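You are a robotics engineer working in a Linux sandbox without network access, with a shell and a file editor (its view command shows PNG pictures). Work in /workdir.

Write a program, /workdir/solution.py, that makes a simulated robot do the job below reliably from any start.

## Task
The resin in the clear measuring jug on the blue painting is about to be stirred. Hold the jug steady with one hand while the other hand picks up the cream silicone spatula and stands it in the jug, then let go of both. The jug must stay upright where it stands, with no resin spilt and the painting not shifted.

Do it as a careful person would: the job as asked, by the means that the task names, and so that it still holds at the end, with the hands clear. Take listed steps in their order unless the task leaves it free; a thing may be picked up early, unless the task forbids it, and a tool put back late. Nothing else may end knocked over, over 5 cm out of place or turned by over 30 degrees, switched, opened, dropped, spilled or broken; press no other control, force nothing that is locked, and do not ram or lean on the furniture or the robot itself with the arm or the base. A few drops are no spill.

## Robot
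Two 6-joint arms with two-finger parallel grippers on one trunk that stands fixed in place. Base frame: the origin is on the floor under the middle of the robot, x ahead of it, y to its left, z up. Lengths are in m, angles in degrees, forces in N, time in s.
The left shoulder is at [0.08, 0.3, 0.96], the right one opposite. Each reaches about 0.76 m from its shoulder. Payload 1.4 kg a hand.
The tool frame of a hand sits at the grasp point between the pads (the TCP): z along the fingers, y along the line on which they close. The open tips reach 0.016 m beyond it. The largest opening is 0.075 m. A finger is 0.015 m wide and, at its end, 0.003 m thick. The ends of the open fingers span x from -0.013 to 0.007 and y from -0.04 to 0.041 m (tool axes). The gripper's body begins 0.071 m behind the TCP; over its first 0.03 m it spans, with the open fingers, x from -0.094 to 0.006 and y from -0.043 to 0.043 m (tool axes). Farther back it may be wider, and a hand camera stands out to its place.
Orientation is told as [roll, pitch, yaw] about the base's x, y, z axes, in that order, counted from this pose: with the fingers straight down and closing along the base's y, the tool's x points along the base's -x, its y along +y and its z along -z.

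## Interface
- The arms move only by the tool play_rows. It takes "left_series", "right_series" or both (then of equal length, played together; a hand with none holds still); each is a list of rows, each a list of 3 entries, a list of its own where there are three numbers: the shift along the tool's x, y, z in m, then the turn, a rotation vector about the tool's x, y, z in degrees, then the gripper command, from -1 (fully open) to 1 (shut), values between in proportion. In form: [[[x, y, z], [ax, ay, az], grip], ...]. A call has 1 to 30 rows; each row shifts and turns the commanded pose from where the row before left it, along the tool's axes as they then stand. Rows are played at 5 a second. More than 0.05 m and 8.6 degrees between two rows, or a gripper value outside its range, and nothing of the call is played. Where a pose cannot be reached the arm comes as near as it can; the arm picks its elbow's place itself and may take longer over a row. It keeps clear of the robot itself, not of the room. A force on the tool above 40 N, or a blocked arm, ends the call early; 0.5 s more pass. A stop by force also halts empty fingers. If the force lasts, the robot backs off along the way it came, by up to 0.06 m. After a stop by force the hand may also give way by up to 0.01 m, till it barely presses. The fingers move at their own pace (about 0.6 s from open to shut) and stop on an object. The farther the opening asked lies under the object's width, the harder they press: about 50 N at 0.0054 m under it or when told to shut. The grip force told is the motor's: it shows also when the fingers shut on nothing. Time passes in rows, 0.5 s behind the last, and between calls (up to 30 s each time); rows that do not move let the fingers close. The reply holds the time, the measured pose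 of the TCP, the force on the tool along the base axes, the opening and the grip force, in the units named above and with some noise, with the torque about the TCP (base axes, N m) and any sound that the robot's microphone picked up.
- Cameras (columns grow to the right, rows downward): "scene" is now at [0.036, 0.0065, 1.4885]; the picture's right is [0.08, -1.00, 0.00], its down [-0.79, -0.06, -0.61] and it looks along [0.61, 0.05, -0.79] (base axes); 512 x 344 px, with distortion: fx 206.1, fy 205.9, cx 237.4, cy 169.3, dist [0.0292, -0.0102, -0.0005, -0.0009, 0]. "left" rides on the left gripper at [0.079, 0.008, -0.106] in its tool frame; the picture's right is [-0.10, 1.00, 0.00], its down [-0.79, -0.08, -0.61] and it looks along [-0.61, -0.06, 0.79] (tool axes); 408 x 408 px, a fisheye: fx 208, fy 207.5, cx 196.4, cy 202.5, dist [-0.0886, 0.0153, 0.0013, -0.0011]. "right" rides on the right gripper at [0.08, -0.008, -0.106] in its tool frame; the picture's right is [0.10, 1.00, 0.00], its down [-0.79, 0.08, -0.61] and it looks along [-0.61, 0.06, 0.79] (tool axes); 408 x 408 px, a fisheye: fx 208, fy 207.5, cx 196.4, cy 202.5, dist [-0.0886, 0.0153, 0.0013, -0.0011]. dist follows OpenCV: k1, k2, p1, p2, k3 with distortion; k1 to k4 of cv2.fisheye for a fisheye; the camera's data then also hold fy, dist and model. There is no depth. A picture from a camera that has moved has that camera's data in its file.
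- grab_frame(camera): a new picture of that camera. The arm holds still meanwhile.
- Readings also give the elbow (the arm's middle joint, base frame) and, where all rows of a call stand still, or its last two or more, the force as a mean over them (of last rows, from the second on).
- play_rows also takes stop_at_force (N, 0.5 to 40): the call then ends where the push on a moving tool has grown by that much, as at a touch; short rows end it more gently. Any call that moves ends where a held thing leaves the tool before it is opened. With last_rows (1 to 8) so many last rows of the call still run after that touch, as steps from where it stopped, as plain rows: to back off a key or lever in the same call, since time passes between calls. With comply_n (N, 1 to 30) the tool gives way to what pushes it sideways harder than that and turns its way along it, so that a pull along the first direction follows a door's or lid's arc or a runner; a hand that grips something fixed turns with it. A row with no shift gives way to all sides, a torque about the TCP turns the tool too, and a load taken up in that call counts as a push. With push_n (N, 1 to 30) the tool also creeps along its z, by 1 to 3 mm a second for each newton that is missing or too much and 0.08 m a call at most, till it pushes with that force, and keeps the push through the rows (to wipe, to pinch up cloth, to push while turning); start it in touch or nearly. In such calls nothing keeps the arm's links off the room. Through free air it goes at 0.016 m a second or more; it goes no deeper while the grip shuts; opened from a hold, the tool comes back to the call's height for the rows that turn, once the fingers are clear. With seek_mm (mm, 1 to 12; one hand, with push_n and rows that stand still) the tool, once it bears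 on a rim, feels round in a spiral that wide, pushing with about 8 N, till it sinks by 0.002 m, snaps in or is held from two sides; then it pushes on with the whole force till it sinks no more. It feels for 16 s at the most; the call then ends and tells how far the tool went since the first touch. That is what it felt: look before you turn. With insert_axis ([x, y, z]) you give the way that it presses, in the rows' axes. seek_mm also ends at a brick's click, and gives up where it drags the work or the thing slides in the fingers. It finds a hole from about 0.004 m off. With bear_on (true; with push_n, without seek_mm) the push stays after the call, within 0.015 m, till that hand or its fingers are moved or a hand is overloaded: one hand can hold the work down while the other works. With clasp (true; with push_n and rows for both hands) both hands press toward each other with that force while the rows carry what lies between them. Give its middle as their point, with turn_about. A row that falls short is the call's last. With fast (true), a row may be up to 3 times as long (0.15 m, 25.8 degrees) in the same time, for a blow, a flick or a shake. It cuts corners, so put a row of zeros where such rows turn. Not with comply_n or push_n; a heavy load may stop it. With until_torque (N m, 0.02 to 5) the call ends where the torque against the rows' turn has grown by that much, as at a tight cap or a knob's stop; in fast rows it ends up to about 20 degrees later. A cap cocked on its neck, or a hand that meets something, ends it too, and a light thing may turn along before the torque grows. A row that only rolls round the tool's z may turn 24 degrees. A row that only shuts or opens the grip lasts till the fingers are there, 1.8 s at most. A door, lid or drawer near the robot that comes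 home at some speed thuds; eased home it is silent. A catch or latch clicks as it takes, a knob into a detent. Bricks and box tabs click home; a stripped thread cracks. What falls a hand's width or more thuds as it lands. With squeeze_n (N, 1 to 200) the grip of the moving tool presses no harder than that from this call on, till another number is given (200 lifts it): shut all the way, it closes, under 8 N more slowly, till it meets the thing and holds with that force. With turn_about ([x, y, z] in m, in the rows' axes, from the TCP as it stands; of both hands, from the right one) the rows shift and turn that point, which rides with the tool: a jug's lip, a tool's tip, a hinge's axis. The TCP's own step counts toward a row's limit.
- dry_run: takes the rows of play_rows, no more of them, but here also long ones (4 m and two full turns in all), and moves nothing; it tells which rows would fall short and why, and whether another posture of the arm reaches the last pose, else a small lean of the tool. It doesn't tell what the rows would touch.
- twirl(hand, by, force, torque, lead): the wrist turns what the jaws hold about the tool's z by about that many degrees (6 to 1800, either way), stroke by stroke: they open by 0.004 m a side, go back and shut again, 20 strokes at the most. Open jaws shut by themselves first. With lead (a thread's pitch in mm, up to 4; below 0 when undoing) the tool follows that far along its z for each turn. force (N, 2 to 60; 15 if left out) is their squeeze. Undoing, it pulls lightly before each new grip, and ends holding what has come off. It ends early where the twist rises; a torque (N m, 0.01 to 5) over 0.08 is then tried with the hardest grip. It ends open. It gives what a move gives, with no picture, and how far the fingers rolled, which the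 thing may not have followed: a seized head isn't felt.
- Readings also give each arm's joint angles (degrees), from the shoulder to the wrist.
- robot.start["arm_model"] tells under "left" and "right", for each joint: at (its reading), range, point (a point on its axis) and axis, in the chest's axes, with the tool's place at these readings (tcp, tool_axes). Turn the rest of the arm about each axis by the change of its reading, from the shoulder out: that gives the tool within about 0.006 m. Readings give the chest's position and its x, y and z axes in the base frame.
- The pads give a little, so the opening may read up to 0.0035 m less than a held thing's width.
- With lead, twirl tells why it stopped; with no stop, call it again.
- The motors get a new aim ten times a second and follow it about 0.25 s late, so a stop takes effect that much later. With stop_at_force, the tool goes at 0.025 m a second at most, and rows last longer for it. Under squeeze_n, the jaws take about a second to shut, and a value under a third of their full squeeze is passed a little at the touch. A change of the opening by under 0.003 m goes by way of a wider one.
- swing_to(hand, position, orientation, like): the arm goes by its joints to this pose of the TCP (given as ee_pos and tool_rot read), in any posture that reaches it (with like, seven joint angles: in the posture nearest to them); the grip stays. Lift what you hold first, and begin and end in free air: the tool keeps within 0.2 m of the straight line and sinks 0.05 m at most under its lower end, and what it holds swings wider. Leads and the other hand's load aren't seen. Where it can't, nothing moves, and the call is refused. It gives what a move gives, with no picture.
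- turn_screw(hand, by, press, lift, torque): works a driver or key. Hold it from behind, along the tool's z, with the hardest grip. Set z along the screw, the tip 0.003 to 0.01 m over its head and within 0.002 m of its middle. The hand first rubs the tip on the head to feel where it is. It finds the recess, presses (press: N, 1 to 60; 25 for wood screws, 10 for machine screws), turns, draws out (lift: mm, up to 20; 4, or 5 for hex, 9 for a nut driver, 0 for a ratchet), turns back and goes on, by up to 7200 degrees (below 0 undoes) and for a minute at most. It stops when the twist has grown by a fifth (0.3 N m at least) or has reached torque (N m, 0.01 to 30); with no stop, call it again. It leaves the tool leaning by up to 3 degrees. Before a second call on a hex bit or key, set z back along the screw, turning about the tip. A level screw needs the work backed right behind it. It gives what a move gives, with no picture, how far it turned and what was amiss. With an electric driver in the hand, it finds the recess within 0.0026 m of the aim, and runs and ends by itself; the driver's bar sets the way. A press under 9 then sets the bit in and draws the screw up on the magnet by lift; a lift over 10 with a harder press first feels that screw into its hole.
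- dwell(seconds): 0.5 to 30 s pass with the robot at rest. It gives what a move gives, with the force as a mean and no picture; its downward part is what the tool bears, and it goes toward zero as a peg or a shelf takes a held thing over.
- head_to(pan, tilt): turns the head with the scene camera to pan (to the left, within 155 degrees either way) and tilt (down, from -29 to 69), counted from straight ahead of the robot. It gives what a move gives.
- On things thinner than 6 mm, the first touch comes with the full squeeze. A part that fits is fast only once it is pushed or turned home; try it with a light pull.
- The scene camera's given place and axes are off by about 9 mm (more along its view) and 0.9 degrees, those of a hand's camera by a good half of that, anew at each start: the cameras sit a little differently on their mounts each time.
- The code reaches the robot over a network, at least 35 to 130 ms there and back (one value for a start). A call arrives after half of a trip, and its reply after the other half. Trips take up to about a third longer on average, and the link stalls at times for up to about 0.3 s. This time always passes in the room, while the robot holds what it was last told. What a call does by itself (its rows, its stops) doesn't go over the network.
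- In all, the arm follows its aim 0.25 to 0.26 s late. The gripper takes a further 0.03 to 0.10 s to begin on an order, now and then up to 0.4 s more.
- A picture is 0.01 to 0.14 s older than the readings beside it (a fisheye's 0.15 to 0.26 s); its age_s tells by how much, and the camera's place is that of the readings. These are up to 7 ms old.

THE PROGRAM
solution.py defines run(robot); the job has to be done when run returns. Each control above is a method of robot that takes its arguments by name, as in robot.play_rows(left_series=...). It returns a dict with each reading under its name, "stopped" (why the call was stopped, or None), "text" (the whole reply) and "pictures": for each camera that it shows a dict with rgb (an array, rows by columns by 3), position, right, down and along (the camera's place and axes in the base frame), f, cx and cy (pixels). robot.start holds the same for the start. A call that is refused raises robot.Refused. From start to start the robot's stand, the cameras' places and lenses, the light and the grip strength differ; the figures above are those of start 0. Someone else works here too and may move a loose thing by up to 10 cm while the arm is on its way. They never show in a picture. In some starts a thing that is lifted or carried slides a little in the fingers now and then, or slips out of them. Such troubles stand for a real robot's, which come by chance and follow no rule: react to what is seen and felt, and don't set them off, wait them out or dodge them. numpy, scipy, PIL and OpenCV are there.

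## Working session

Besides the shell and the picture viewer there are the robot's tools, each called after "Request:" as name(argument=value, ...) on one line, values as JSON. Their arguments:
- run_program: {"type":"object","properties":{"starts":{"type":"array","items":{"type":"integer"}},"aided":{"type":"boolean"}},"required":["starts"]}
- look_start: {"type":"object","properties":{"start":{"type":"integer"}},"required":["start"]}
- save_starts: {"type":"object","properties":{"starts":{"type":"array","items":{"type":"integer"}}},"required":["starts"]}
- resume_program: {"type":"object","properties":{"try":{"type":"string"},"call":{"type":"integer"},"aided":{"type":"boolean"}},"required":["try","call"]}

Start 0 reads:
time: 0.0
left_ee_pos: [0.3063, 0.3001, 0.8848]
left_tool_rot: [0.4, -0.2, -0.5]
left_wrist_force: [-0.3, -0.5, -0.2]
left_torque: [0.03, -0.02, 0.04]
left_grip_width: 0.0749
left_finger_force: 0.0
left_joint angles: [0.3, 7.9, 0.0, 118.3, 53.6, 90.4, -0.2]
left_elbow: [0.1159, 0.3, 1.2221]
right_ee_pos: [0.3064, -0.3003, 0.8846]
right_tool_rot: [-0.5, -0.2, 0.4]
right_wrist_force: [0.0, 0.2, 1.5]
right_torque: [-0.02, 0.01, 0.0]
right_grip_width: 0.0749
right_finger_force: 0.1
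right_joint angles: [0.3, 8.0, 0.0, 118.3, 53.5, 90.5, -0.1]
right_elbow: [0.1172, -0.3001, 1.221]
chest position: [-0.0001, -0.0001, 0.9601]
chest axes: [[1.0, 0.0, 0.0], [0.0, 1.0, 0.0], [0.0, 0.0, 1.0]]
head pan, tilt: [4.5, 52.6]
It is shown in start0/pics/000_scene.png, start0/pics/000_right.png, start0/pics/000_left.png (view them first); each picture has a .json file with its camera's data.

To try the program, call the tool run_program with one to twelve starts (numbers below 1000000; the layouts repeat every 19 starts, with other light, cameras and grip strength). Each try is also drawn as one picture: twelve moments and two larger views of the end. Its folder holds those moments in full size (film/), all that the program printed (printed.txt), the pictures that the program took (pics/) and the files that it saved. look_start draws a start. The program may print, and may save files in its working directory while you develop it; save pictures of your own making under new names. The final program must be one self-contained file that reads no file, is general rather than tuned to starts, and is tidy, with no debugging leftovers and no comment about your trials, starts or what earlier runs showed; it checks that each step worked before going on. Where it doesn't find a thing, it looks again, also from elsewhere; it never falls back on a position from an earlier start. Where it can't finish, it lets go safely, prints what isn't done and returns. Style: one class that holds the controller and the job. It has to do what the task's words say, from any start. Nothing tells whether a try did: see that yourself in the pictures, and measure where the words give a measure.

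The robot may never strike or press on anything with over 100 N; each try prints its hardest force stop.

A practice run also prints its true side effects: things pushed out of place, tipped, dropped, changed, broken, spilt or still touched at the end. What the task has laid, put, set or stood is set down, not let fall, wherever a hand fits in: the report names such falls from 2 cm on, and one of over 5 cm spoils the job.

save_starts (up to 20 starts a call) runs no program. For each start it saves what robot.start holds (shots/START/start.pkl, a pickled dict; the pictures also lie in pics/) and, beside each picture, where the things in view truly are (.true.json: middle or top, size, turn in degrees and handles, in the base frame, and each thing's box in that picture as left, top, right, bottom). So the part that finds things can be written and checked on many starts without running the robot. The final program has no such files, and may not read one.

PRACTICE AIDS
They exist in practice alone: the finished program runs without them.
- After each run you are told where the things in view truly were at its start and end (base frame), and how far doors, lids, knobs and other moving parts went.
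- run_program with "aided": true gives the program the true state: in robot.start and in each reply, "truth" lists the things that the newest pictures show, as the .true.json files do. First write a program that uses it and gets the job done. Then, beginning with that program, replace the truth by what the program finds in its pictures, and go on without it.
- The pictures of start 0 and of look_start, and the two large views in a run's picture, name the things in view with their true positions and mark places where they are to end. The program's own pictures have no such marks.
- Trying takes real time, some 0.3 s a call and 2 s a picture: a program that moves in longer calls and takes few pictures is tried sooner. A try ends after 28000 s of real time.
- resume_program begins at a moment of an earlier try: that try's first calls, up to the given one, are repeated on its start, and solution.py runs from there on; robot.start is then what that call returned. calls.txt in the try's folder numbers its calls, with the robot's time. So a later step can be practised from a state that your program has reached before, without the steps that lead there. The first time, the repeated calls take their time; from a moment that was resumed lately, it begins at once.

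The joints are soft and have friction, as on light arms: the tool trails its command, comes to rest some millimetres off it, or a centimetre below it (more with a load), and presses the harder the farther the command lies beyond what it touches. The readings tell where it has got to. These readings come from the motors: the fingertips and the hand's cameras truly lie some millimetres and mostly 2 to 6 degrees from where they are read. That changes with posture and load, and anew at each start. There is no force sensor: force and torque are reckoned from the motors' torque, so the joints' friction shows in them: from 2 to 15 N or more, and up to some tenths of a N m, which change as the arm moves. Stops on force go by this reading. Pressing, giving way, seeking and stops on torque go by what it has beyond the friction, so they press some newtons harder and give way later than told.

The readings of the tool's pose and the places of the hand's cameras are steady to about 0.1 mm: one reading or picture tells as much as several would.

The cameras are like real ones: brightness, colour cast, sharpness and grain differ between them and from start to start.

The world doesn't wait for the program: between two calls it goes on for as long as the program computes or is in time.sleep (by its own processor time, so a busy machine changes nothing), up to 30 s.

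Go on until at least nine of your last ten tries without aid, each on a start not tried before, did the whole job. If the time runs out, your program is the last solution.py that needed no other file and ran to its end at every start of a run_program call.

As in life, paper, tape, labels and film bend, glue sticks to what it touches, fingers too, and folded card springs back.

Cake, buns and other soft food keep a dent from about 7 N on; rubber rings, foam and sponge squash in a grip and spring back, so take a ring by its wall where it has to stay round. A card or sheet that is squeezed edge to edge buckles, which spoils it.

```bash
cd /workdir; ls -laR . | head -50; cat start0/pics/*.json; nproc; free -g; python3 -c "import cv2, scipy, numpy, sys; print(cv2.__version__, scipy.__version__, numpy.__version__, sys.version)"
```

```text
.:
total 16
drwxr-xr-x  4 agent agent 4096 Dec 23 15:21 .
drwxr-xr-x 22 root  root  4096 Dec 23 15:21 ..
drwxr-xr-x  2 agent agent 4096 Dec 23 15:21 pics
drwxr-xr-x  3 agent agent 4096 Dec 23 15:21 start0

./pics:
total 8
drwxr-xr-x 2 agent agent 4096 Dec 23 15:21 .
drwxr-xr-x 4 agent agent 4096 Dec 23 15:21 ..

./start0:
total 12
drwxr-xr-x 3 agent agent 4096 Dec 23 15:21 .
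drwxr-xr-x 4 agent agent 4096 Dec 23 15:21 ..
drwxr-xr-x 2 agent agent 4096 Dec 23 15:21 pics

./start0/pics:
total 744
drwxr-xr-x 2 agent agent   4096 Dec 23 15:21 .
drwxr-xr-x 3 agent agent   4096 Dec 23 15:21 ..
-rw-r--r-- 1 agent agent    275 Jan  1  1970 000_left.json
-rw-r--r-- 1 agent agent 260163 Jan  1  1970 000_left.png
-rw-r--r-- 1 agent agent    276 Jan  1  1970 000_right.json
-rw-r--r-- 1 agent agent 212411 Jan  1  1970 000_right.png
-rw-r--r-- 1 agent agent    277 Jan  1  1970 000_scene.json
-rw-r--r-- 1 agent agent 266106 Jan  1  1970 000_scene.png
{"position": [0.2263, 0.3082, 0.9909], "right": [0.1076, 0.9941, 0.0078], "down": [0.7834, -0.0896, 0.615], "along": [0.6122, -0.0601, -0.7885], "f": 208.0, "cx": 196.4, "cy": 202.5, "fy": 207.5, "dist": [-0.0886, 0.0153, 0.0013, -0.0011], "model": "fisheye", "age_s": 0.188}{"position": [0.2266, -0.3071, 0.9901], "right": [-0.1045, 0.9945, -0.0082], "down": [0.7837, 0.0875, 0.6149], "along": [0.6122, 0.0578, -0.7886], "f": 208.0, "cx": 196.4, "cy": 202.5, "fy": 207.5, "dist": [-0.0886, 0.0153, 0.0013, -0.0011], "model": "fisheye", "age_s": 0.22}{"position": [0.036, 0.0065, 1.4885], "right": [0.0786, -0.9969, 0.0], "down": [-0.7917, -0.0624, -0.6077], "along": [0.6058, 0.0478, -0.7942], "f": 206.1, "cx": 237.4, "cy": 169.3, "fy": 205.9, "dist": [0.0292, -0.0102, -0.0005, -0.0009, 0], "model": "radial", "age_s": 0.018}2
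               total        used        free      shared  buff/cache   available
Mem:               3           0           3           0           0           3
Swap:              0           0           0
4.12.0 1.16.1 2.3.5 3.13.15 (main, Aug  5 2026, 12:25:43) [GCC 15.3.0]
```

View /workdir/start0/pics/000_scene.png

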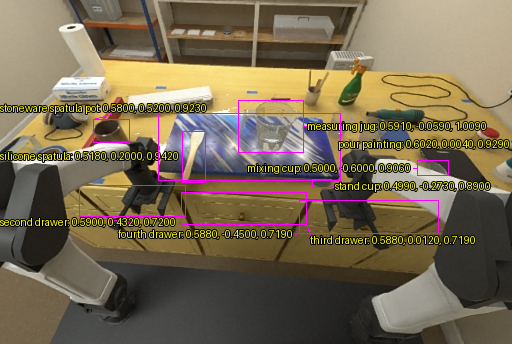

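View /workdir/start0/pics/000_right.png

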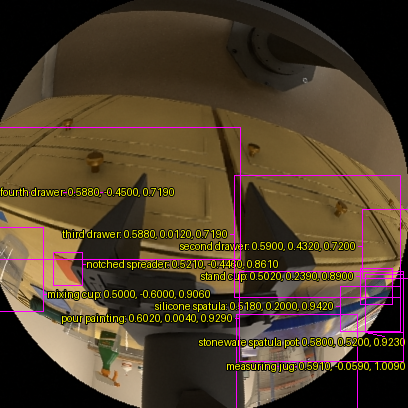

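View /workdir/start0/pics/000_left.png

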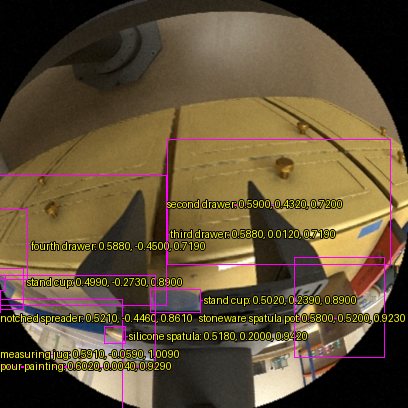

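Request:
save_starts(starts=[0,1,2,3,4,5,6,7,8,9,10,11,12,13,14,15,16,17,18])

```text
shots/0: start.pkl, pics/000_scene.true.json, pics/000_right.true.json, pics/000_left.true.json
shots/1: start.pkl, pics/000_scene.true.json, pics/000_right.true.json, pics/000_left.true.json
shots/2: start.pkl, pics/000_scene.true.json, pics/000_right.true.json, pics/000_left.true.json
shots/3: start.pkl, pics/000_scene.true.json, pics/000_right.true.json, pics/000_left.true.json
shots/4: start.pkl, pics/000_scene.true.json, pics/000_right.true.json, pics/000_left.true.json
shots/5: start.pkl, pics/000_scene.true.json, pics/000_right.true.json, pics/000_left.true.json
shots/6: start.pkl, pics/000_scene.true.json, pics/000_right.true.json, pics/000_left.true.json
shots/7: start.pkl, pics/000_scene.true.json, pics/000_right.true.json, pics/000_left.true.json
shots/8: start.pkl, pics/000_scene.true.json, pics/000_right.true.json, pics/000_left.true.json
shots/9: start.pkl, pics/000_scene.true.json, pics/000_right.true.json, pics/000_left.true.json
shots/10: start.pkl, pics/000_scene.true.json, pics/000_right.true.json, pics/000_left.true.json
shots/11: start.pkl, pics/000_scene.true.json, pics/000_right.true.json, pics/000_left.true.json
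shots/12: start.pkl, pics/000_scene.true.json, pics/000_right.true.json, pics/000_left.true.json
shots/13: start.pkl, pics/000_scene.true.json, pics/000_right.true.json, pics/000_left.true.json
shots/14: start.pkl, pics/000_scene.true.json, pics/000_right.true.json, pics/000_left.true.json
shots/15: start.pkl, pics/000_scene.true.json, pics/000_right.true.json, pics/000_left.true.json
shots/16: start.pkl, pics/000_scene.true.json, pics/000_right.true.json, pics/000_left.true.json
shots/17: start.pkl, pics/000_scene.true.json, pics/000_right.true.json, pics/000_left.true.json
shots/18: start.pkl, pics/000_scene.true.json, pics/000_right.true.json, pics/000_left.true.json
```

```bash
cd /workdir; ls -R shots/0; cat shots/0/pics/000_scene.true.json; echo; python3 -c "
import pickle
d=pickle.load(open('shots/0/start.pkl','rb'))
for k,v in d.items():
    if k=='pictures':
        for c,p in v.items(): print(c,{a:(b if a!='rgb' else b.shape) for a,b in p.items()})
    else: print(k,':',v)
"
```

```text
shots/0:
pics
start.pkl

shots/0/pics:
000_left.json
000_left.png
000_left.true.json
000_right.json
000_right.png
000_right.true.json
000_scene.json
000_scene.png
000_scene.true.json
{"time_s": 0.0, "things": [{"name": "measuring jug", "centre": [0.591, -0.059, 1.009], "size": [0.207, 0.129, 0.14], "yaw": -89.0, "tilt": 0, "foot_top_z": [0.938, 1.079], "handles": [[0.59, 0.028, 1.028]], "box": [238, 100, 303, 152]}, {"name": "silicone spatula", "centre": [0.518, 0.2, 0.942], "size": [0.048, 0.008, 0.244], "yaw": -90.0, "tilt": 90, "foot_top_z": [0.938, 0.947], "box": [182, 131, 205, 182]}, {"name": "jug", "top": [0.591, -0.076, 0.942], "size": [0.064, 0.064], "yaw": -89.0}, {"name": "stand cup", "centre": [0.499, -0.273, 0.89], "size": [0.073, 0.073, 0.06], "yaw": -70.0, "tilt":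 180, "foot_top_z": [0.86, 0.92], "box": [312, 179, 331, 187]}, {"name": "stand cup", "centre": [0.502, 0.239, 0.89], "size": [0.073, 0.073, 0.06], "yaw": -50.0, "tilt": 180, "foot_top_z": [0.86, 0.92]}, {"name": "notched spreader", "centre": [0.521, -0.446, 0.861], "size": [0.1, 0.082, 0.002], "yaw": -98.0, "tilt": 0, "foot_top_z": [0.86, 0.862]}, {"name": "stoneware spatula pot", "centre": [0.58, 0.52, 0.923], "size": [0.092, 0.09, 0.125], "yaw": -90.0, "tilt": 0, "foot_top_z": [0.86, 0.985], "box": [93, 119, 129, 142]}, {"name": "second drawer", "centre": [0.59, 0.432, 0.72], "handles": [[0.376, 0.432, 0.738]], "moves": "slides", "axis": [-1.0, 0.0, 0.0], "now": 0.0, "shut_open": [0.0, 0.36], "box": [79, 185, 185, 216]}, {"name": "mixing cup", "centre": [0.5, -0.6, 0.906], "size": [0.084, 0.084, 0.092], "yaw": -90.0, "tilt": 0, "foot_top_z": [0.86, 0.952], "box": [417, 160, 448, 175]}, {"name": "fourth drawer", "centre": [0.588, -0.45, 0.719], "handles": [[0.376, -0.45, 0.738]], "moves": "slides", "axis": [-1.0, 0.0, 0.0], "now": 0.0, "shut_open": [0.0, 0.36], "box": [299, 200, 438, 233]}, {"name": "pour painting", "centre": [0.602, 0.004, 0.929], "size": [0.61, 0.305, 0.018], "yaw": -88.0, "tilt": 0, "foot_top_z": [0.92, 0.938], "box": [158, 113, 340, 180]}, {"name": "third drawer", "centre": [0.588, 0.012, 0.719], "handles": [[0.376, 0.012, 0.738]], "moves": "slides", "axis": [-1.0, 0.0, 0.0], "now": 0.0, "shut_open": [0.0, 0.36], "box": [181, 192, 306, 224]}]}
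stopped : None
text : time: 0.0
left_ee_pos: [0.3063, 0.3001, 0.8848]
left_tool_rot: [0.4, -0.2, -0.5]
left_wrist_force: [-0.3, -0.5, -0.2]
left_torque: [0.03, -0.02, 0.04]
left_grip_width: 0.0749
left_finger_force: 0.0
left_joint angles: [0.3, 7.9, 0.0, 118.3, 53.6, 90.4, -0.2]
left_elbow: [0.1159, 0.3, 1.2221]
right_ee_pos: [0.3064, -0.3003, 0.8846]
right_tool_rot: [-0.5, -0.2, 0.4]
right_wrist_force: [0.0, 0.2, 1.5]
right_torque: [-0.02, 0.01, 0.0]
right_grip_width: 0.0749
right_finger_force: 0.1
right_joint angles: [0.3, 8.0, 0.0, 118.3, 53.5, 90.5, -0.1]
right_elbow: [0.1172, -0.3001, 1.221]
chest position: [-0.0001, -0.0001, 0.9601]
chest axes: [[1.0, 0.0, 0.0], [0.0, 1.0, 0.0], [0.0, 0.0, 1.0]]
head pan, tilt: [4.5, 52.6]
time : 0.0
left_ee_pos : [0.3063, 0.3001, 0.8848]
left_tool_rot : [0.4, -0.2, -0.5]
left_wrist_force : [-0.3, -0.5, -0.2]
left_torque : [0.03, -0.02, 0.04]
left_grip_width : 0.0749
left_finger_force : 0.0
left_joint angles : [0.3, 7.9, 0.0, 118.3, 53.6, 90.4, -0.2]
left_elbow : [0.1159, 0.3, 1.2221]
right_ee_pos : [0.3064, -0.3003, 0.8846]
right_tool_rot : [-0.5, -0.2, 0.4]
right_wrist_force : [0.0, 0.2, 1.5]
right_torque : [-0.02, 0.01, 0.0]
right_grip_width : 0.0749
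right_finger_force : 0.1
right_joint angles : [0.3, 8.0, 0.0, 118.3, 53.5, 90.5, -0.1]
right_elbow : [0.1172, -0.3001, 1.221]
chest position : [-0.0001, -0.0001, 0.9601]
chest axes : [[1.0, 0.0, 0.0], [0.0, 1.0, 0.0], [0.0, 0.0, 1.0]]
head pan, tilt : [4.5, 52.6]
scene {'position': array([0.036 , 0.0065, 1.4885]), 'right': array([ 0.0786, -0.9969,  0.    ]), 'down': array([-0.7917, -0.0624, -0.6077]), 'along': array([ 0.6058,  0.0478, -0.7942]), 'f': 206.1, 'cx': 237.4, 'cy': 169.3, 'fy': 205.9, 'dist': array([ 0.0292, -0.0102, -0.0005, -0.0009,  0.    ]), 'model': 'radial', 'age_s': 0.018, 'rgb': (344, 512, 3)}
right {'position': array([ 0.2266, -0.3071,  0.9901]), 'right': array([-0.1045,  0.9945, -0.0082]), 'down': array([0.7837, 0.0875, 0.6149]), 'along': array([ 0.6122,  0.0578, -0.7886]), 'f': 208.0, 'cx': 196.4, 'cy': 202.5, 'fy': 207.5, 'dist': array([-0.0886,  0.0153,  0.0013, -0.0011]), 'model': 'fisheye', 'age_s': 0.22, 'rgb': (408, 408, 3)}
left {'position': array([0.2263, 0.3082, 0.9909]), 'right': array([0.1076, 0.9941, 0.0078]), 'down': array([ 0.7834, -0.0896,  0.615 ]), 'along': array([ 0.6122, -0.0601, -0.7885]), 'f': 208.0, 'cx': 196.4, 'cy': 202.5, 'fy': 207.5, 'dist': array([-0.0886,  0.0153,  0.0013, -0.0011]), 'model': 'fisheye', 'age_s': 0.188, 'rgb': (408, 408, 3)}
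arm_model : {'left': {'at': [0.3, 7.87, 0.0, 118.3, 53.59, 90.36, -0.25], 'range': [[-148.0, 173.0], [-88.0, 118.0], [0.0, 0.0], [2.0, 175.0], [-88.0, 88.0], [2.0, 178.0], [-118.0, 118.0]], 'point': [[0.06, 0.3, -0.0409], [0.08, 0.2999, 0.0], [0.08, 0.2999, 0.0], [0.1162, 0.2997, 0.2615], [0.3493, 0.2985, 0.1653], [0.3891, 0.2983, 0.0915], [0.3498, 0.2987, 0.056]], 'axis': [[0.0, 0.0, -1.0], [0.0052, 1.0, 0.0], [0.0, 0.0, 0.0], [0.0052, 1.0, 0.0], [0.0052, 1.0, 0.0], [1.0, -0.0052, 0.0041], [-0.0041, -0.0063, 1.0]], 'slides': [False, False, False, False, False, False, False], 'tcp': [0.3063, 0.3, -0.0751], 'tool_axes': [[-0.9999, 0.0095, -0.0041], [0.0095, 0.9999, 0.0063], [0.0041, 0.0063, -1.0]]}, 'right': {'at': [0.29, 7.96, 0.0, 118.31, 53.52, 90.49, -0.15], 'range': [[-148.0, 173.0], [-88.0, 118.0], [0.0, 0.0], [2.0, 175.0], [-88.0, 88.0], [2.0, 178.0], [-118.0, 118.0]], 'point': [[0.06, -0.3, -0.0409], [0.08, -0.2999, 0.0], [0.08, -0.2999, 0.0], [0.1165, -0.2997, 0.2615], [0.3496, -0.2985, 0.1649], [0.3893, -0.2984, 0.0911], [0.35, -0.2989, 0.0556]], 'axis': [[0.0, 0.0, 1.0], [-0.005, 1.0, 0.0], [0.0, 0.0, 0.0], [-0.005, 1.0, 0.0], [-0.005, 1.0, 0.0], [-1.0, -0.005, -0.0037], [0.0037, -0.0085, -1.0]], 'slides': [False, False, False, False, False, False, False], 'tcp': [0.3065, -0.3003, -0.0755], 'tool_axes': [[-1.0, -0.0076, -0.0037], [-0.0075, 0.9999, -0.0086], [0.0037, -0.0085, -1.0]]}}
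```

```bash
cd /workdir; python3 -c "
import json,pickle
for s in range(19):
    t=json.load(open(f'shots/{s}/pics/000_scene.true.json'))
    d=pickle.load(open(f'shots/{s}/start.pkl','rb'))
    print('---',s, d['left_ee_pos'], d['right_ee_pos'], d.get('chest position'), d.get('head pan, tilt'))
    L=t if isinstance(t,list) else t.get('things',t)
    for o in L:
        n=o['name'] if isinstance(o,dict) else o
        if any(k in n for k in ['jug','silicone','painting']): print(o)
"
```

```text
--- 0 [0.3063, 0.3001, 0.8848] [0.3064, -0.3003, 0.8846] [-0.0001, -0.0001, 0.9601] [4.5, 52.6]
{'name': 'measuring jug', 'centre': [0.591, -0.059, 1.009], 'size': [0.207, 0.129, 0.14], 'yaw': -89.0, 'tilt': 0, 'foot_top_z': [0.938, 1.079], 'handles': [[0.59, 0.028, 1.028]], 'box': [238, 100, 303, 152]}
{'name': 'silicone spatula', 'centre': [0.518, 0.2, 0.942], 'size': [0.048, 0.008, 0.244], 'yaw': -90.0, 'tilt': 90, 'foot_top_z': [0.938, 0.947], 'box': [182, 131, 205, 182]}
{'name': 'jug', 'top': [0.591, -0.076, 0.942], 'size': [0.064, 0.064], 'yaw': -89.0}
{'name': 'pour painting', 'centre': [0.602, 0.004, 0.929], 'size': [0.61, 0.305, 0.018], 'yaw': -88.0, 'tilt': 0, 'foot_top_z': [0.92, 0.938], 'box': [158, 113, 340, 180]}
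--- 1 [0.308, 0.3, 0.8848] [0.3935, -0.2977, 0.8839] [0.0001, -0.0001, 0.9602] [-2.0, 52.4]
{'name': 'measuring jug', 'centre': [0.641, -0.109, 1.009], 'size': [0.207, 0.129, 0.14], 'yaw': -89.0, 'tilt': 0, 'foot_top_z': [0.938, 1.079], 'handles': [[0.64, -0.022, 1.028]], 'box': [237, 64, 320, 132]}
{'name': 'silicone spatula', 'centre': [0.568, 0.15, 0.942], 'size': [0.048, 0.008, 0.244], 'yaw': -90.0, 'tilt': 90, 'foot_top_z': [0.938, 0.947], 'box': [172, 111, 192, 178]}
{'name': 'jug', 'top': [0.641, -0.126, 0.942], 'size': [0.064, 0.064], 'yaw': -89.0}
{'name': 'pour painting', 'centre': [0.652, -0.046, 0.929], 'size': [0.61, 0.305, 0.018], 'yaw': -88.0, 'tilt': 0, 'foot_top_z': [0.92, 0.938], 'box': [136, 84, 364, 169]}
--- 2 [0.3062, 0.2998, 0.8837] [0.3031, -0.3028, 0.8843] [-0.0001, 0.0, 0.96] [6.8, 37.8]
{'name': 'measuring jug', 'centre': [0.591, -0.109, 1.009], 'size': [0.207, 0.129, 0.14], 'yaw': -89.0, 'tilt': 0, 'foot_top_z': [0.938, 1.079], 'handles': [[0.59, -0.022, 1.028]], 'box': [268, 168, 354, 232]}
{'name': 'silicone spatula', 'centre': [0.518, 0.15, 0.942], 'size': [0.048, 0.008, 0.244], 'yaw': -90.0, 'tilt': 90, 'foot_top_z': [0.938, 0.947], 'box': [196, 199, 225, 269]}
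{'name': 'jug', 'top': [0.591, -0.126, 0.942], 'size': [0.064, 0.064], 'yaw': -89.0}
{'name': 'pour painting', 'centre': [0.602, -0.046, 0.929], 'size': [0.61, 0.305, 0.018], 'yaw': -88.0, 'tilt': 0, 'foot_top_z': [0.92, 0.938], 'box': [165, 177, 411, 274]}
--- 3 [0.3062, 0.2987, 0.8861] [0.3037, -0.2998, 0.8846] [-0.0, -0.0, 0.9601] [5.1, 55.2]
{'name': 'measuring jug', 'centre': [0.591, -0.059, 1.009], 'size': [0.207, 0.129, 0.14], 'yaw': -89.0, 'tilt': 0, 'foot_top_z': [0.938, 1.079], 'handles': [[0.59, 0.028, 1.028]], 'box': [243, 85, 312, 139]}
{'name': 'silicone spatula', 'centre': [0.518, 0.2, 0.942], 'size': [0.048, 0.008, 0.244], 'yaw': -90.0, 'tilt': 90, 'foot_top_z': [0.938, 0.947], 'box': [186, 116, 210, 169]}
{'name': 'jug', 'top': [0.591, -0.076, 0.942], 'size': [0.064, 0.064], 'yaw': -89.0}
{'name': 'pour painting', 'centre': [0.602, 0.004, 0.929], 'size': [0.61, 0.305, 0.018], 'yaw': -88.0, 'tilt': 0, 'foot_top_z': [0.92, 0.938], 'box': [162, 98, 351, 168]}
--- 4 [0.3077, 0.2997, 0.8853] [0.3968, -0.3025, 0.8843] [-0.0, -0.0001, 0.9601] [-3.1, 38.2]
{'name': 'measuring jug', 'centre': [0.641, -0.109, 1.009], 'size': [0.207, 0.129, 0.14], 'yaw': -89.0, 'tilt': 0, 'foot_top_z': [0.938, 1.079], 'handles': [[0.64, -0.022, 1.028]], 'box': [226, 146, 296, 203]}
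{'name': 'silicone spatula', 'centre': [0.568, 0.15, 0.942], 'size': [0.048, 0.008, 0.244], 'yaw': -90.0, 'tilt': 90, 'foot_top_z': [0.938, 0.947], 'box': [165, 186, 186, 250]}
{'name': 'jug', 'top': [0.641, -0.126, 0.942], 'size': [0.064, 0.064], 'yaw': -89.0}
{'name': 'pour painting', 'centre': [0.652, -0.046, 0.929], 'size': [0.61, 0.305, 0.018], 'yaw': -88.0, 'tilt': 0, 'foot_top_z': [0.92, 0.938], 'box': [132, 160, 342, 242]}
--- 5 [0.3049, 0.3018, 0.8861] [0.3085, -0.3003, 0.8849] [-0.0002, -0.0001, 0.9603] [-2.7, 47.1]
{'name': 'measuring jug', 'centre': [0.591, -0.109, 1.009], 'size': [0.207, 0.129, 0.14], 'yaw': -89.0, 'tilt': 0, 'foot_top_z': [0.938, 1.079], 'handles': [[0.59, -0.022, 1.028]], 'box': [236, 115, 300, 168]}
{'name': 'silicone spatula', 'centre': [0.518, 0.15, 0.942], 'size': [0.048, 0.008, 0.244], 'yaw': -90.0, 'tilt': 90, 'foot_top_z': [0.938, 0.947], 'box': [181, 150, 200, 206]}
{'name': 'jug', 'top': [0.591, -0.126, 0.942], 'size': [0.064, 0.064], 'yaw': -89.0}
{'name': 'pour painting', 'centre': [0.602, -0.046, 0.929], 'size': [0.61, 0.305, 0.018], 'yaw': -88.0, 'tilt': 0, 'foot_top_z': [0.92, 0.938], 'box': [154, 129, 340, 199]}
--- 6 [0.3058, 0.2998, 0.8845] [0.3081, -0.2982, 0.8843] [0.0001, 0.0001, 0.96] [10.6, 42.3]
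{'name': 'measuring jug', 'centre': [0.591, -0.059, 1.009], 'size': [0.207, 0.129, 0.14], 'yaw': -89.0, 'tilt': 0, 'foot_top_z': [0.938, 1.079], 'handles': [[0.59, 0.028, 1.028]], 'box': [259, 149, 329, 200]}
{'name': 'silicone spatula', 'centre': [0.518, 0.2, 0.942], 'size': [0.048, 0.008, 0.244], 'yaw': -90.0, 'tilt': 90, 'foot_top_z': [0.938, 0.947], 'box': [199, 172, 225, 225]}
{'name': 'jug', 'top': [0.591, -0.076, 0.942], 'size': [0.064, 0.064], 'yaw': -89.0}
{'name': 'pour painting', 'centre': [0.602, 0.004, 0.929], 'size': [0.61, 0.305, 0.018], 'yaw': -88.0, 'tilt': 0, 'foot_top_z': [0.92, 0.938], 'box': [175, 154, 371, 237]}
--- 7 [0.3072, 0.3001, 0.8857] [0.3979, -0.3004, 0.885] [-0.0001, 0.0001, 0.9599] [-2.1, 35.4]
{'name': 'measuring jug', 'centre': [0.641, -0.109, 1.009], 'size': [0.207, 0.129, 0.14], 'yaw': -89.0, 'tilt': 0, 'foot_top_z': [0.938, 1.079], 'handles': [[0.64, -0.022, 1.028]], 'box': [230, 164, 291, 214]}
{'name': 'silicone spatula', 'centre': [0.568, 0.15, 0.942], 'size': [0.048, 0.008, 0.244], 'yaw': -90.0, 'tilt': 90, 'foot_top_z': [0.938, 0.947], 'box': [174, 197, 195, 255]}
{'name': 'jug', 'top': [0.641, -0.126, 0.942], 'size': [0.064, 0.064], 'yaw': -89.0}
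{'name': 'pour painting', 'centre': [0.652, -0.046, 0.929], 'size': [0.61, 0.305, 0.018], 'yaw': -88.0, 'tilt': 0, 'foot_top_z': [0.92, 0.938], 'box': [146, 176, 329, 246]}
--- 8 [0.304, 0.3015, 0.8856] [0.3073, -0.3001, 0.8845] [0.0002, -0.0001, 0.9601] [5.4, 39.7]
{'name': 'measuring jug', 'centre': [0.591, -0.109, 1.009], 'size': [0.207, 0.129, 0.14], 'yaw': -89.0, 'tilt': 0, 'foot_top_z': [0.938, 1.079], 'handles': [[0.59, -0.022, 1.028]], 'box': [261, 152, 337, 211]}
{'name': 'silicone spatula', 'centre': [0.518, 0.15, 0.942], 'size': [0.048, 0.008, 0.244], 'yaw': -90.0, 'tilt': 90, 'foot_top_z': [0.938, 0.947], 'box': [196, 183, 222, 246]}
{'name': 'jug', 'top': [0.591, -0.126, 0.942], 'size': [0.064, 0.064], 'yaw': -89.0}
{'name': 'pour painting', 'centre': [0.602, -0.046, 0.929], 'size': [0.61, 0.305, 0.018], 'yaw': -88.0, 'tilt': 0, 'foot_top_z': [0.92, 0.938], 'box': [166, 163, 389, 248]}
--- 9 [0.3056, 0.2978, 0.8867] [0.3059, -0.3007, 0.8844] [0.0001, 0.0001, 0.96] [-18.2, 47.0]
{'name': 'measuring jug', 'centre': [0.591, -0.109, 1.009], 'size': [0.207, 0.129, 0.14], 'yaw': -89.0, 'tilt': 0, 'foot_top_z': [0.938, 1.079], 'handles': [[0.59, -0.022, 1.028]], 'box': [174, 111, 241, 172]}
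{'name': 'silicone spatula', 'centre': [0.518, 0.15, 0.942], 'size': [0.048, 0.008, 0.244], 'yaw': -90.0, 'tilt': 90, 'foot_top_z': [0.938, 0.947], 'box': [114, 170, 131, 243]}
{'name': 'jug', 'top': [0.591, -0.126, 0.942], 'size': [0.064, 0.064], 'yaw': -89.0}
{'name': 'pour painting', 'centre': [0.602, -0.046, 0.929], 'size': [0.61, 0.305, 0.018], 'yaw': -88.0, 'tilt': 0, 'foot_top_z': [0.92, 0.938], 'box': [79, 117, 299, 242]}
--- 10 [0.3071, 0.3001, 0.8852] [0.3073, -0.3023, 0.8849] [-0.0, -0.0, 0.96] [5.3, 44.4]
{'name': 'measuring jug', 'centre': [0.591, -0.109, 1.009], 'size': [0.207, 0.129, 0.14], 'yaw': -89.0, 'tilt': 0, 'foot_top_z': [0.938, 1.079], 'handles': [[0.59, -0.022, 1.028]], 'box': [252, 127, 327, 184]}
{'name': 'silicone spatula', 'centre': [0.518, 0.15, 0.942], 'size': [0.048, 0.008, 0.244], 'yaw': -90.0, 'tilt': 90, 'foot_top_z': [0.938, 0.947], 'box': [189, 158, 214, 218]}
{'name': 'jug', 'top': [0.591, -0.126, 0.942], 'size': [0.064, 0.064], 'yaw': -89.0}
{'name': 'pour painting', 'centre': [0.602, -0.046, 0.929], 'size': [0.61, 0.305, 0.018], 'yaw': -88.0, 'tilt': 0, 'foot_top_z': [0.92, 0.938], 'box': [160, 138, 371, 217]}
--- 11 [0.3073, 0.2978, 0.8854] [0.3055, -0.3004, 0.8845] [0.0002, -0.0, 0.96] [-4.2, 44.4]
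{'name': 'measuring jug', 'centre': [0.591, -0.109, 1.009], 'size': [0.207, 0.129, 0.14], 'yaw': -89.0, 'tilt': 0, 'foot_top_z': [0.938, 1.079], 'handles': [[0.59, -0.022, 1.028]], 'box': [221, 121, 295, 180]}
{'name': 'silicone spatula', 'centre': [0.518, 0.15, 0.942], 'size': [0.048, 0.008, 0.244], 'yaw': -90.0, 'tilt': 90, 'foot_top_z': [0.938, 0.947], 'box': [159, 162, 180, 230]}
{'name': 'jug', 'top': [0.591, -0.126, 0.942], 'size': [0.064, 0.064], 'yaw': -89.0}
{'name': 'pour painting', 'centre': [0.602, -0.046, 0.929], 'size': [0.61, 0.305, 0.018], 'yaw': -88.0, 'tilt': 0, 'foot_top_z': [0.92, 0.938], 'box': [125, 134, 346, 221]}
--- 12 [0.3059, 0.3002, 0.8851] [0.3062, -0.3009, 0.8844] [0.0001, -0.0001, 0.9603] [-3.2, 44.4]
{'name': 'measuring jug', 'centre': [0.591, -0.109, 1.009], 'size': [0.207, 0.129, 0.14], 'yaw': -89.0, 'tilt': 0, 'foot_top_z': [0.938, 1.079], 'handles': [[0.59, -0.022, 1.028]], 'box': [231, 130, 297, 182]}
{'name': 'silicone spatula', 'centre': [0.518, 0.15, 0.942], 'size': [0.048, 0.008, 0.244], 'yaw': -90.0, 'tilt': 90, 'foot_top_z': [0.938, 0.947], 'box': [177, 166, 194, 225]}
{'name': 'jug', 'top': [0.591, -0.126, 0.942], 'size': [0.064, 0.064], 'yaw': -89.0}
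{'name': 'pour painting', 'centre': [0.602, -0.046, 0.929], 'size': [0.61, 0.305, 0.018], 'yaw': -88.0, 'tilt': 0, 'foot_top_z': [0.92, 0.938], 'box': [147, 143, 342, 217]}
--- 13 [0.3045, 0.3001, 0.8847] [0.3066, -0.3, 0.8844] [-0.0001, -0.0001, 0.9598] [-6.7, 51.1]
{'name': 'measuring jug', 'centre': [0.591, -0.109, 1.009], 'size': [0.207, 0.129, 0.14], 'yaw': -89.0, 'tilt': 0, 'foot_top_z': [0.938, 1.079], 'handles': [[0.59, -0.022, 1.028]], 'box': [215, 87, 291, 151]}
{'name': 'silicone spatula', 'centre': [0.518, 0.15, 0.942], 'size': [0.048, 0.008, 0.244], 'yaw': -90.0, 'tilt': 90, 'foot_top_z': [0.938, 0.947], 'box': [155, 138, 172, 207]}
{'name': 'jug', 'top': [0.591, -0.126, 0.942], 'size': [0.064, 0.064], 'yaw': -89.0}
{'name': 'pour painting', 'centre': [0.602, -0.046, 0.929], 'size': [0.61, 0.305, 0.018], 'yaw': -88.0, 'tilt': 0, 'foot_top_z': [0.92, 0.938], 'box': [119, 100, 345, 201]}
--- 14 [0.3024, 0.3025, 0.8911] [0.3072, -0.3001, 0.8847] [-0.0002, -0.0, 0.9601] [3.4, 44.9]
{'name': 'measuring jug', 'centre': [0.591, -0.109, 1.009], 'size': [0.207, 0.129, 0.14], 'yaw': -89.0, 'tilt': 0, 'foot_top_z': [0.938, 1.079], 'handles': [[0.59, -0.022, 1.028]], 'box': [250, 125, 336, 191]}
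{'name': 'silicone spatula', 'centre': [0.518, 0.15, 0.942], 'size': [0.048, 0.008, 0.244], 'yaw': -90.0, 'tilt': 90, 'foot_top_z': [0.938, 0.947], 'box': [179, 163, 205, 235]}
{'name': 'jug', 'top': [0.591, -0.126, 0.942], 'size': [0.064, 0.064], 'yaw': -89.0}
{'name': 'pour painting', 'centre': [0.602, -0.046, 0.929], 'size': [0.61, 0.305, 0.018], 'yaw': -88.0, 'tilt': 0, 'foot_top_z': [0.92, 0.938], 'box': [144, 140, 388, 227]}
--- 15 [0.3047, 0.3004, 0.8849] [0.3059, -0.3015, 0.8844] [-0.0001, 0.0, 0.9599] [-13.6, 50.6]
{'name': 'measuring jug', 'centre': [0.591, -0.109, 1.009], 'size': [0.207, 0.129, 0.14], 'yaw': -89.0, 'tilt': 0, 'foot_top_z': [0.938, 1.079], 'handles': [[0.59, -0.022, 1.028]], 'box': [192, 104, 254, 158]}
{'name': 'silicone spatula', 'centre': [0.518, 0.15, 0.942], 'size': [0.048, 0.008, 0.244], 'yaw': -90.0, 'tilt': 90, 'foot_top_z': [0.938, 0.947], 'box': [140, 152, 154, 215]}
{'name': 'jug', 'top': [0.591, -0.126, 0.942], 'size': [0.064, 0.064], 'yaw': -89.0}
{'name': 'pour painting', 'centre': [0.602, -0.046, 0.929], 'size': [0.61, 0.305, 0.018], 'yaw': -88.0, 'tilt': 0, 'foot_top_z': [0.92, 0.938], 'box': [107, 112, 304, 211]}
--- 16 [0.3067, 0.3019, 0.8849] [0.3066, -0.3005, 0.8844] [0.0001, 0.0001, 0.96] [-0.3, 45.2]
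{'name': 'measuring jug', 'centre': [0.591, -0.109, 1.009], 'size': [0.207, 0.129, 0.14], 'yaw': -89.0, 'tilt': 0, 'foot_top_z': [0.938, 1.079], 'handles': [[0.59, -0.022, 1.028]], 'box': [237, 125, 305, 179]}
{'name': 'silicone spatula', 'centre': [0.518, 0.15, 0.942], 'size': [0.048, 0.008, 0.244], 'yaw': -90.0, 'tilt': 90, 'foot_top_z': [0.938, 0.947], 'box': [181, 161, 201, 219]}
{'name': 'jug', 'top': [0.591, -0.126, 0.942], 'size': [0.064, 0.064], 'yaw': -89.0}
{'name': 'pour painting', 'centre': [0.602, -0.046, 0.929], 'size': [0.61, 0.305, 0.018], 'yaw': -88.0, 'tilt': 0, 'foot_top_z': [0.92, 0.938], 'box': [153, 139, 350, 209]}
--- 17 [0.3074, 0.2996, 0.885] [0.3065, -0.301, 0.8843] [-0.0, -0.0, 0.9599] [-14.8, 40.0]
{'name': 'measuring jug', 'centre': [0.591, -0.109, 1.009], 'size': [0.207, 0.129, 0.14], 'yaw': -89.0, 'tilt': 0, 'foot_top_z': [0.938, 1.079], 'handles': [[0.59, -0.022, 1.028]], 'box': [184, 146, 252, 205]}
{'name': 'silicone spatula', 'centre': [0.518, 0.15, 0.942], 'size': [0.048, 0.008, 0.244], 'yaw': -90.0, 'tilt': 90, 'foot_top_z': [0.938, 0.947], 'box': [122, 197, 141, 273]}
{'name': 'jug', 'top': [0.591, -0.126, 0.942], 'size': [0.064, 0.064], 'yaw': -89.0}
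{'name': 'pour painting', 'centre': [0.602, -0.046, 0.929], 'size': [0.61, 0.305, 0.018], 'yaw': -88.0, 'tilt': 0, 'foot_top_z': [0.92, 0.938], 'box': [82, 154, 306, 269]}
--- 18 [0.3049, 0.2979, 0.8884] [0.3069, -0.3, 0.8845] [-0.0001, 0.0, 0.9602] [-5.1, 48.5]
{'name': 'measuring jug', 'centre': [0.591, -0.109, 1.009], 'size': [0.207, 0.129, 0.14], 'yaw': -89.0, 'tilt': 0, 'foot_top_z': [0.938, 1.079], 'handles': [[0.59, -0.022, 1.028]], 'box': [223, 108, 296, 168]}
{'name': 'silicone spatula', 'centre': [0.518, 0.15, 0.942], 'size': [0.048, 0.008, 0.244], 'yaw': -90.0, 'tilt': 90, 'foot_top_z': [0.938, 0.947], 'box': [163, 151, 181, 218]}
{'name': 'jug', 'top': [0.591, -0.126, 0.942], 'size': [0.064, 0.064], 'yaw': -89.0}
{'name': 'pour painting', 'centre': [0.602, -0.046, 0.929], 'size': [0.61, 0.305, 0.018], 'yaw': -88.0, 'tilt': 0, 'foot_top_z': [0.92, 0.938], 'box': [129, 120, 347, 209]}
```

```bash
cd /workdir; mkdir -p dev; python3 -c "
import cv2, numpy as np
ims=[cv2.imread(f'shots/{s}/pics/000_scene.png') for s in range(19)]
print([i.shape for i in ims])
ims=[cv2.resize(i,(512,344)) for i in ims]
rows=[np.hstack(ims[i:i+3]) for i in range(0,9,3)]
cv2.imwrite('dev/m1.png',np.vstack(rows))
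i=cv2.imread('shots/1/pics/000_scene.png')
cv2.imwrite('dev/z1.png',cv2.resize(i[40:240,90:420],None,fx=4,fy=4,interpolation=cv2.INTER_CUBIC))
"
```

```text
[(344, 512, 3), (344, 512, 3), (344, 512, 3), (344, 512, 3), (344, 512, 3), (344, 512, 3), (344, 512, 3), (344, 512, 3), (344, 512, 3), (344, 512, 3), (344, 512, 3), (344, 512, 3), (344, 512, 3), (344, 512, 3), (344, 512, 3), (344, 512, 3), (344, 512, 3), (344, 512, 3), (344, 512, 3)]
```

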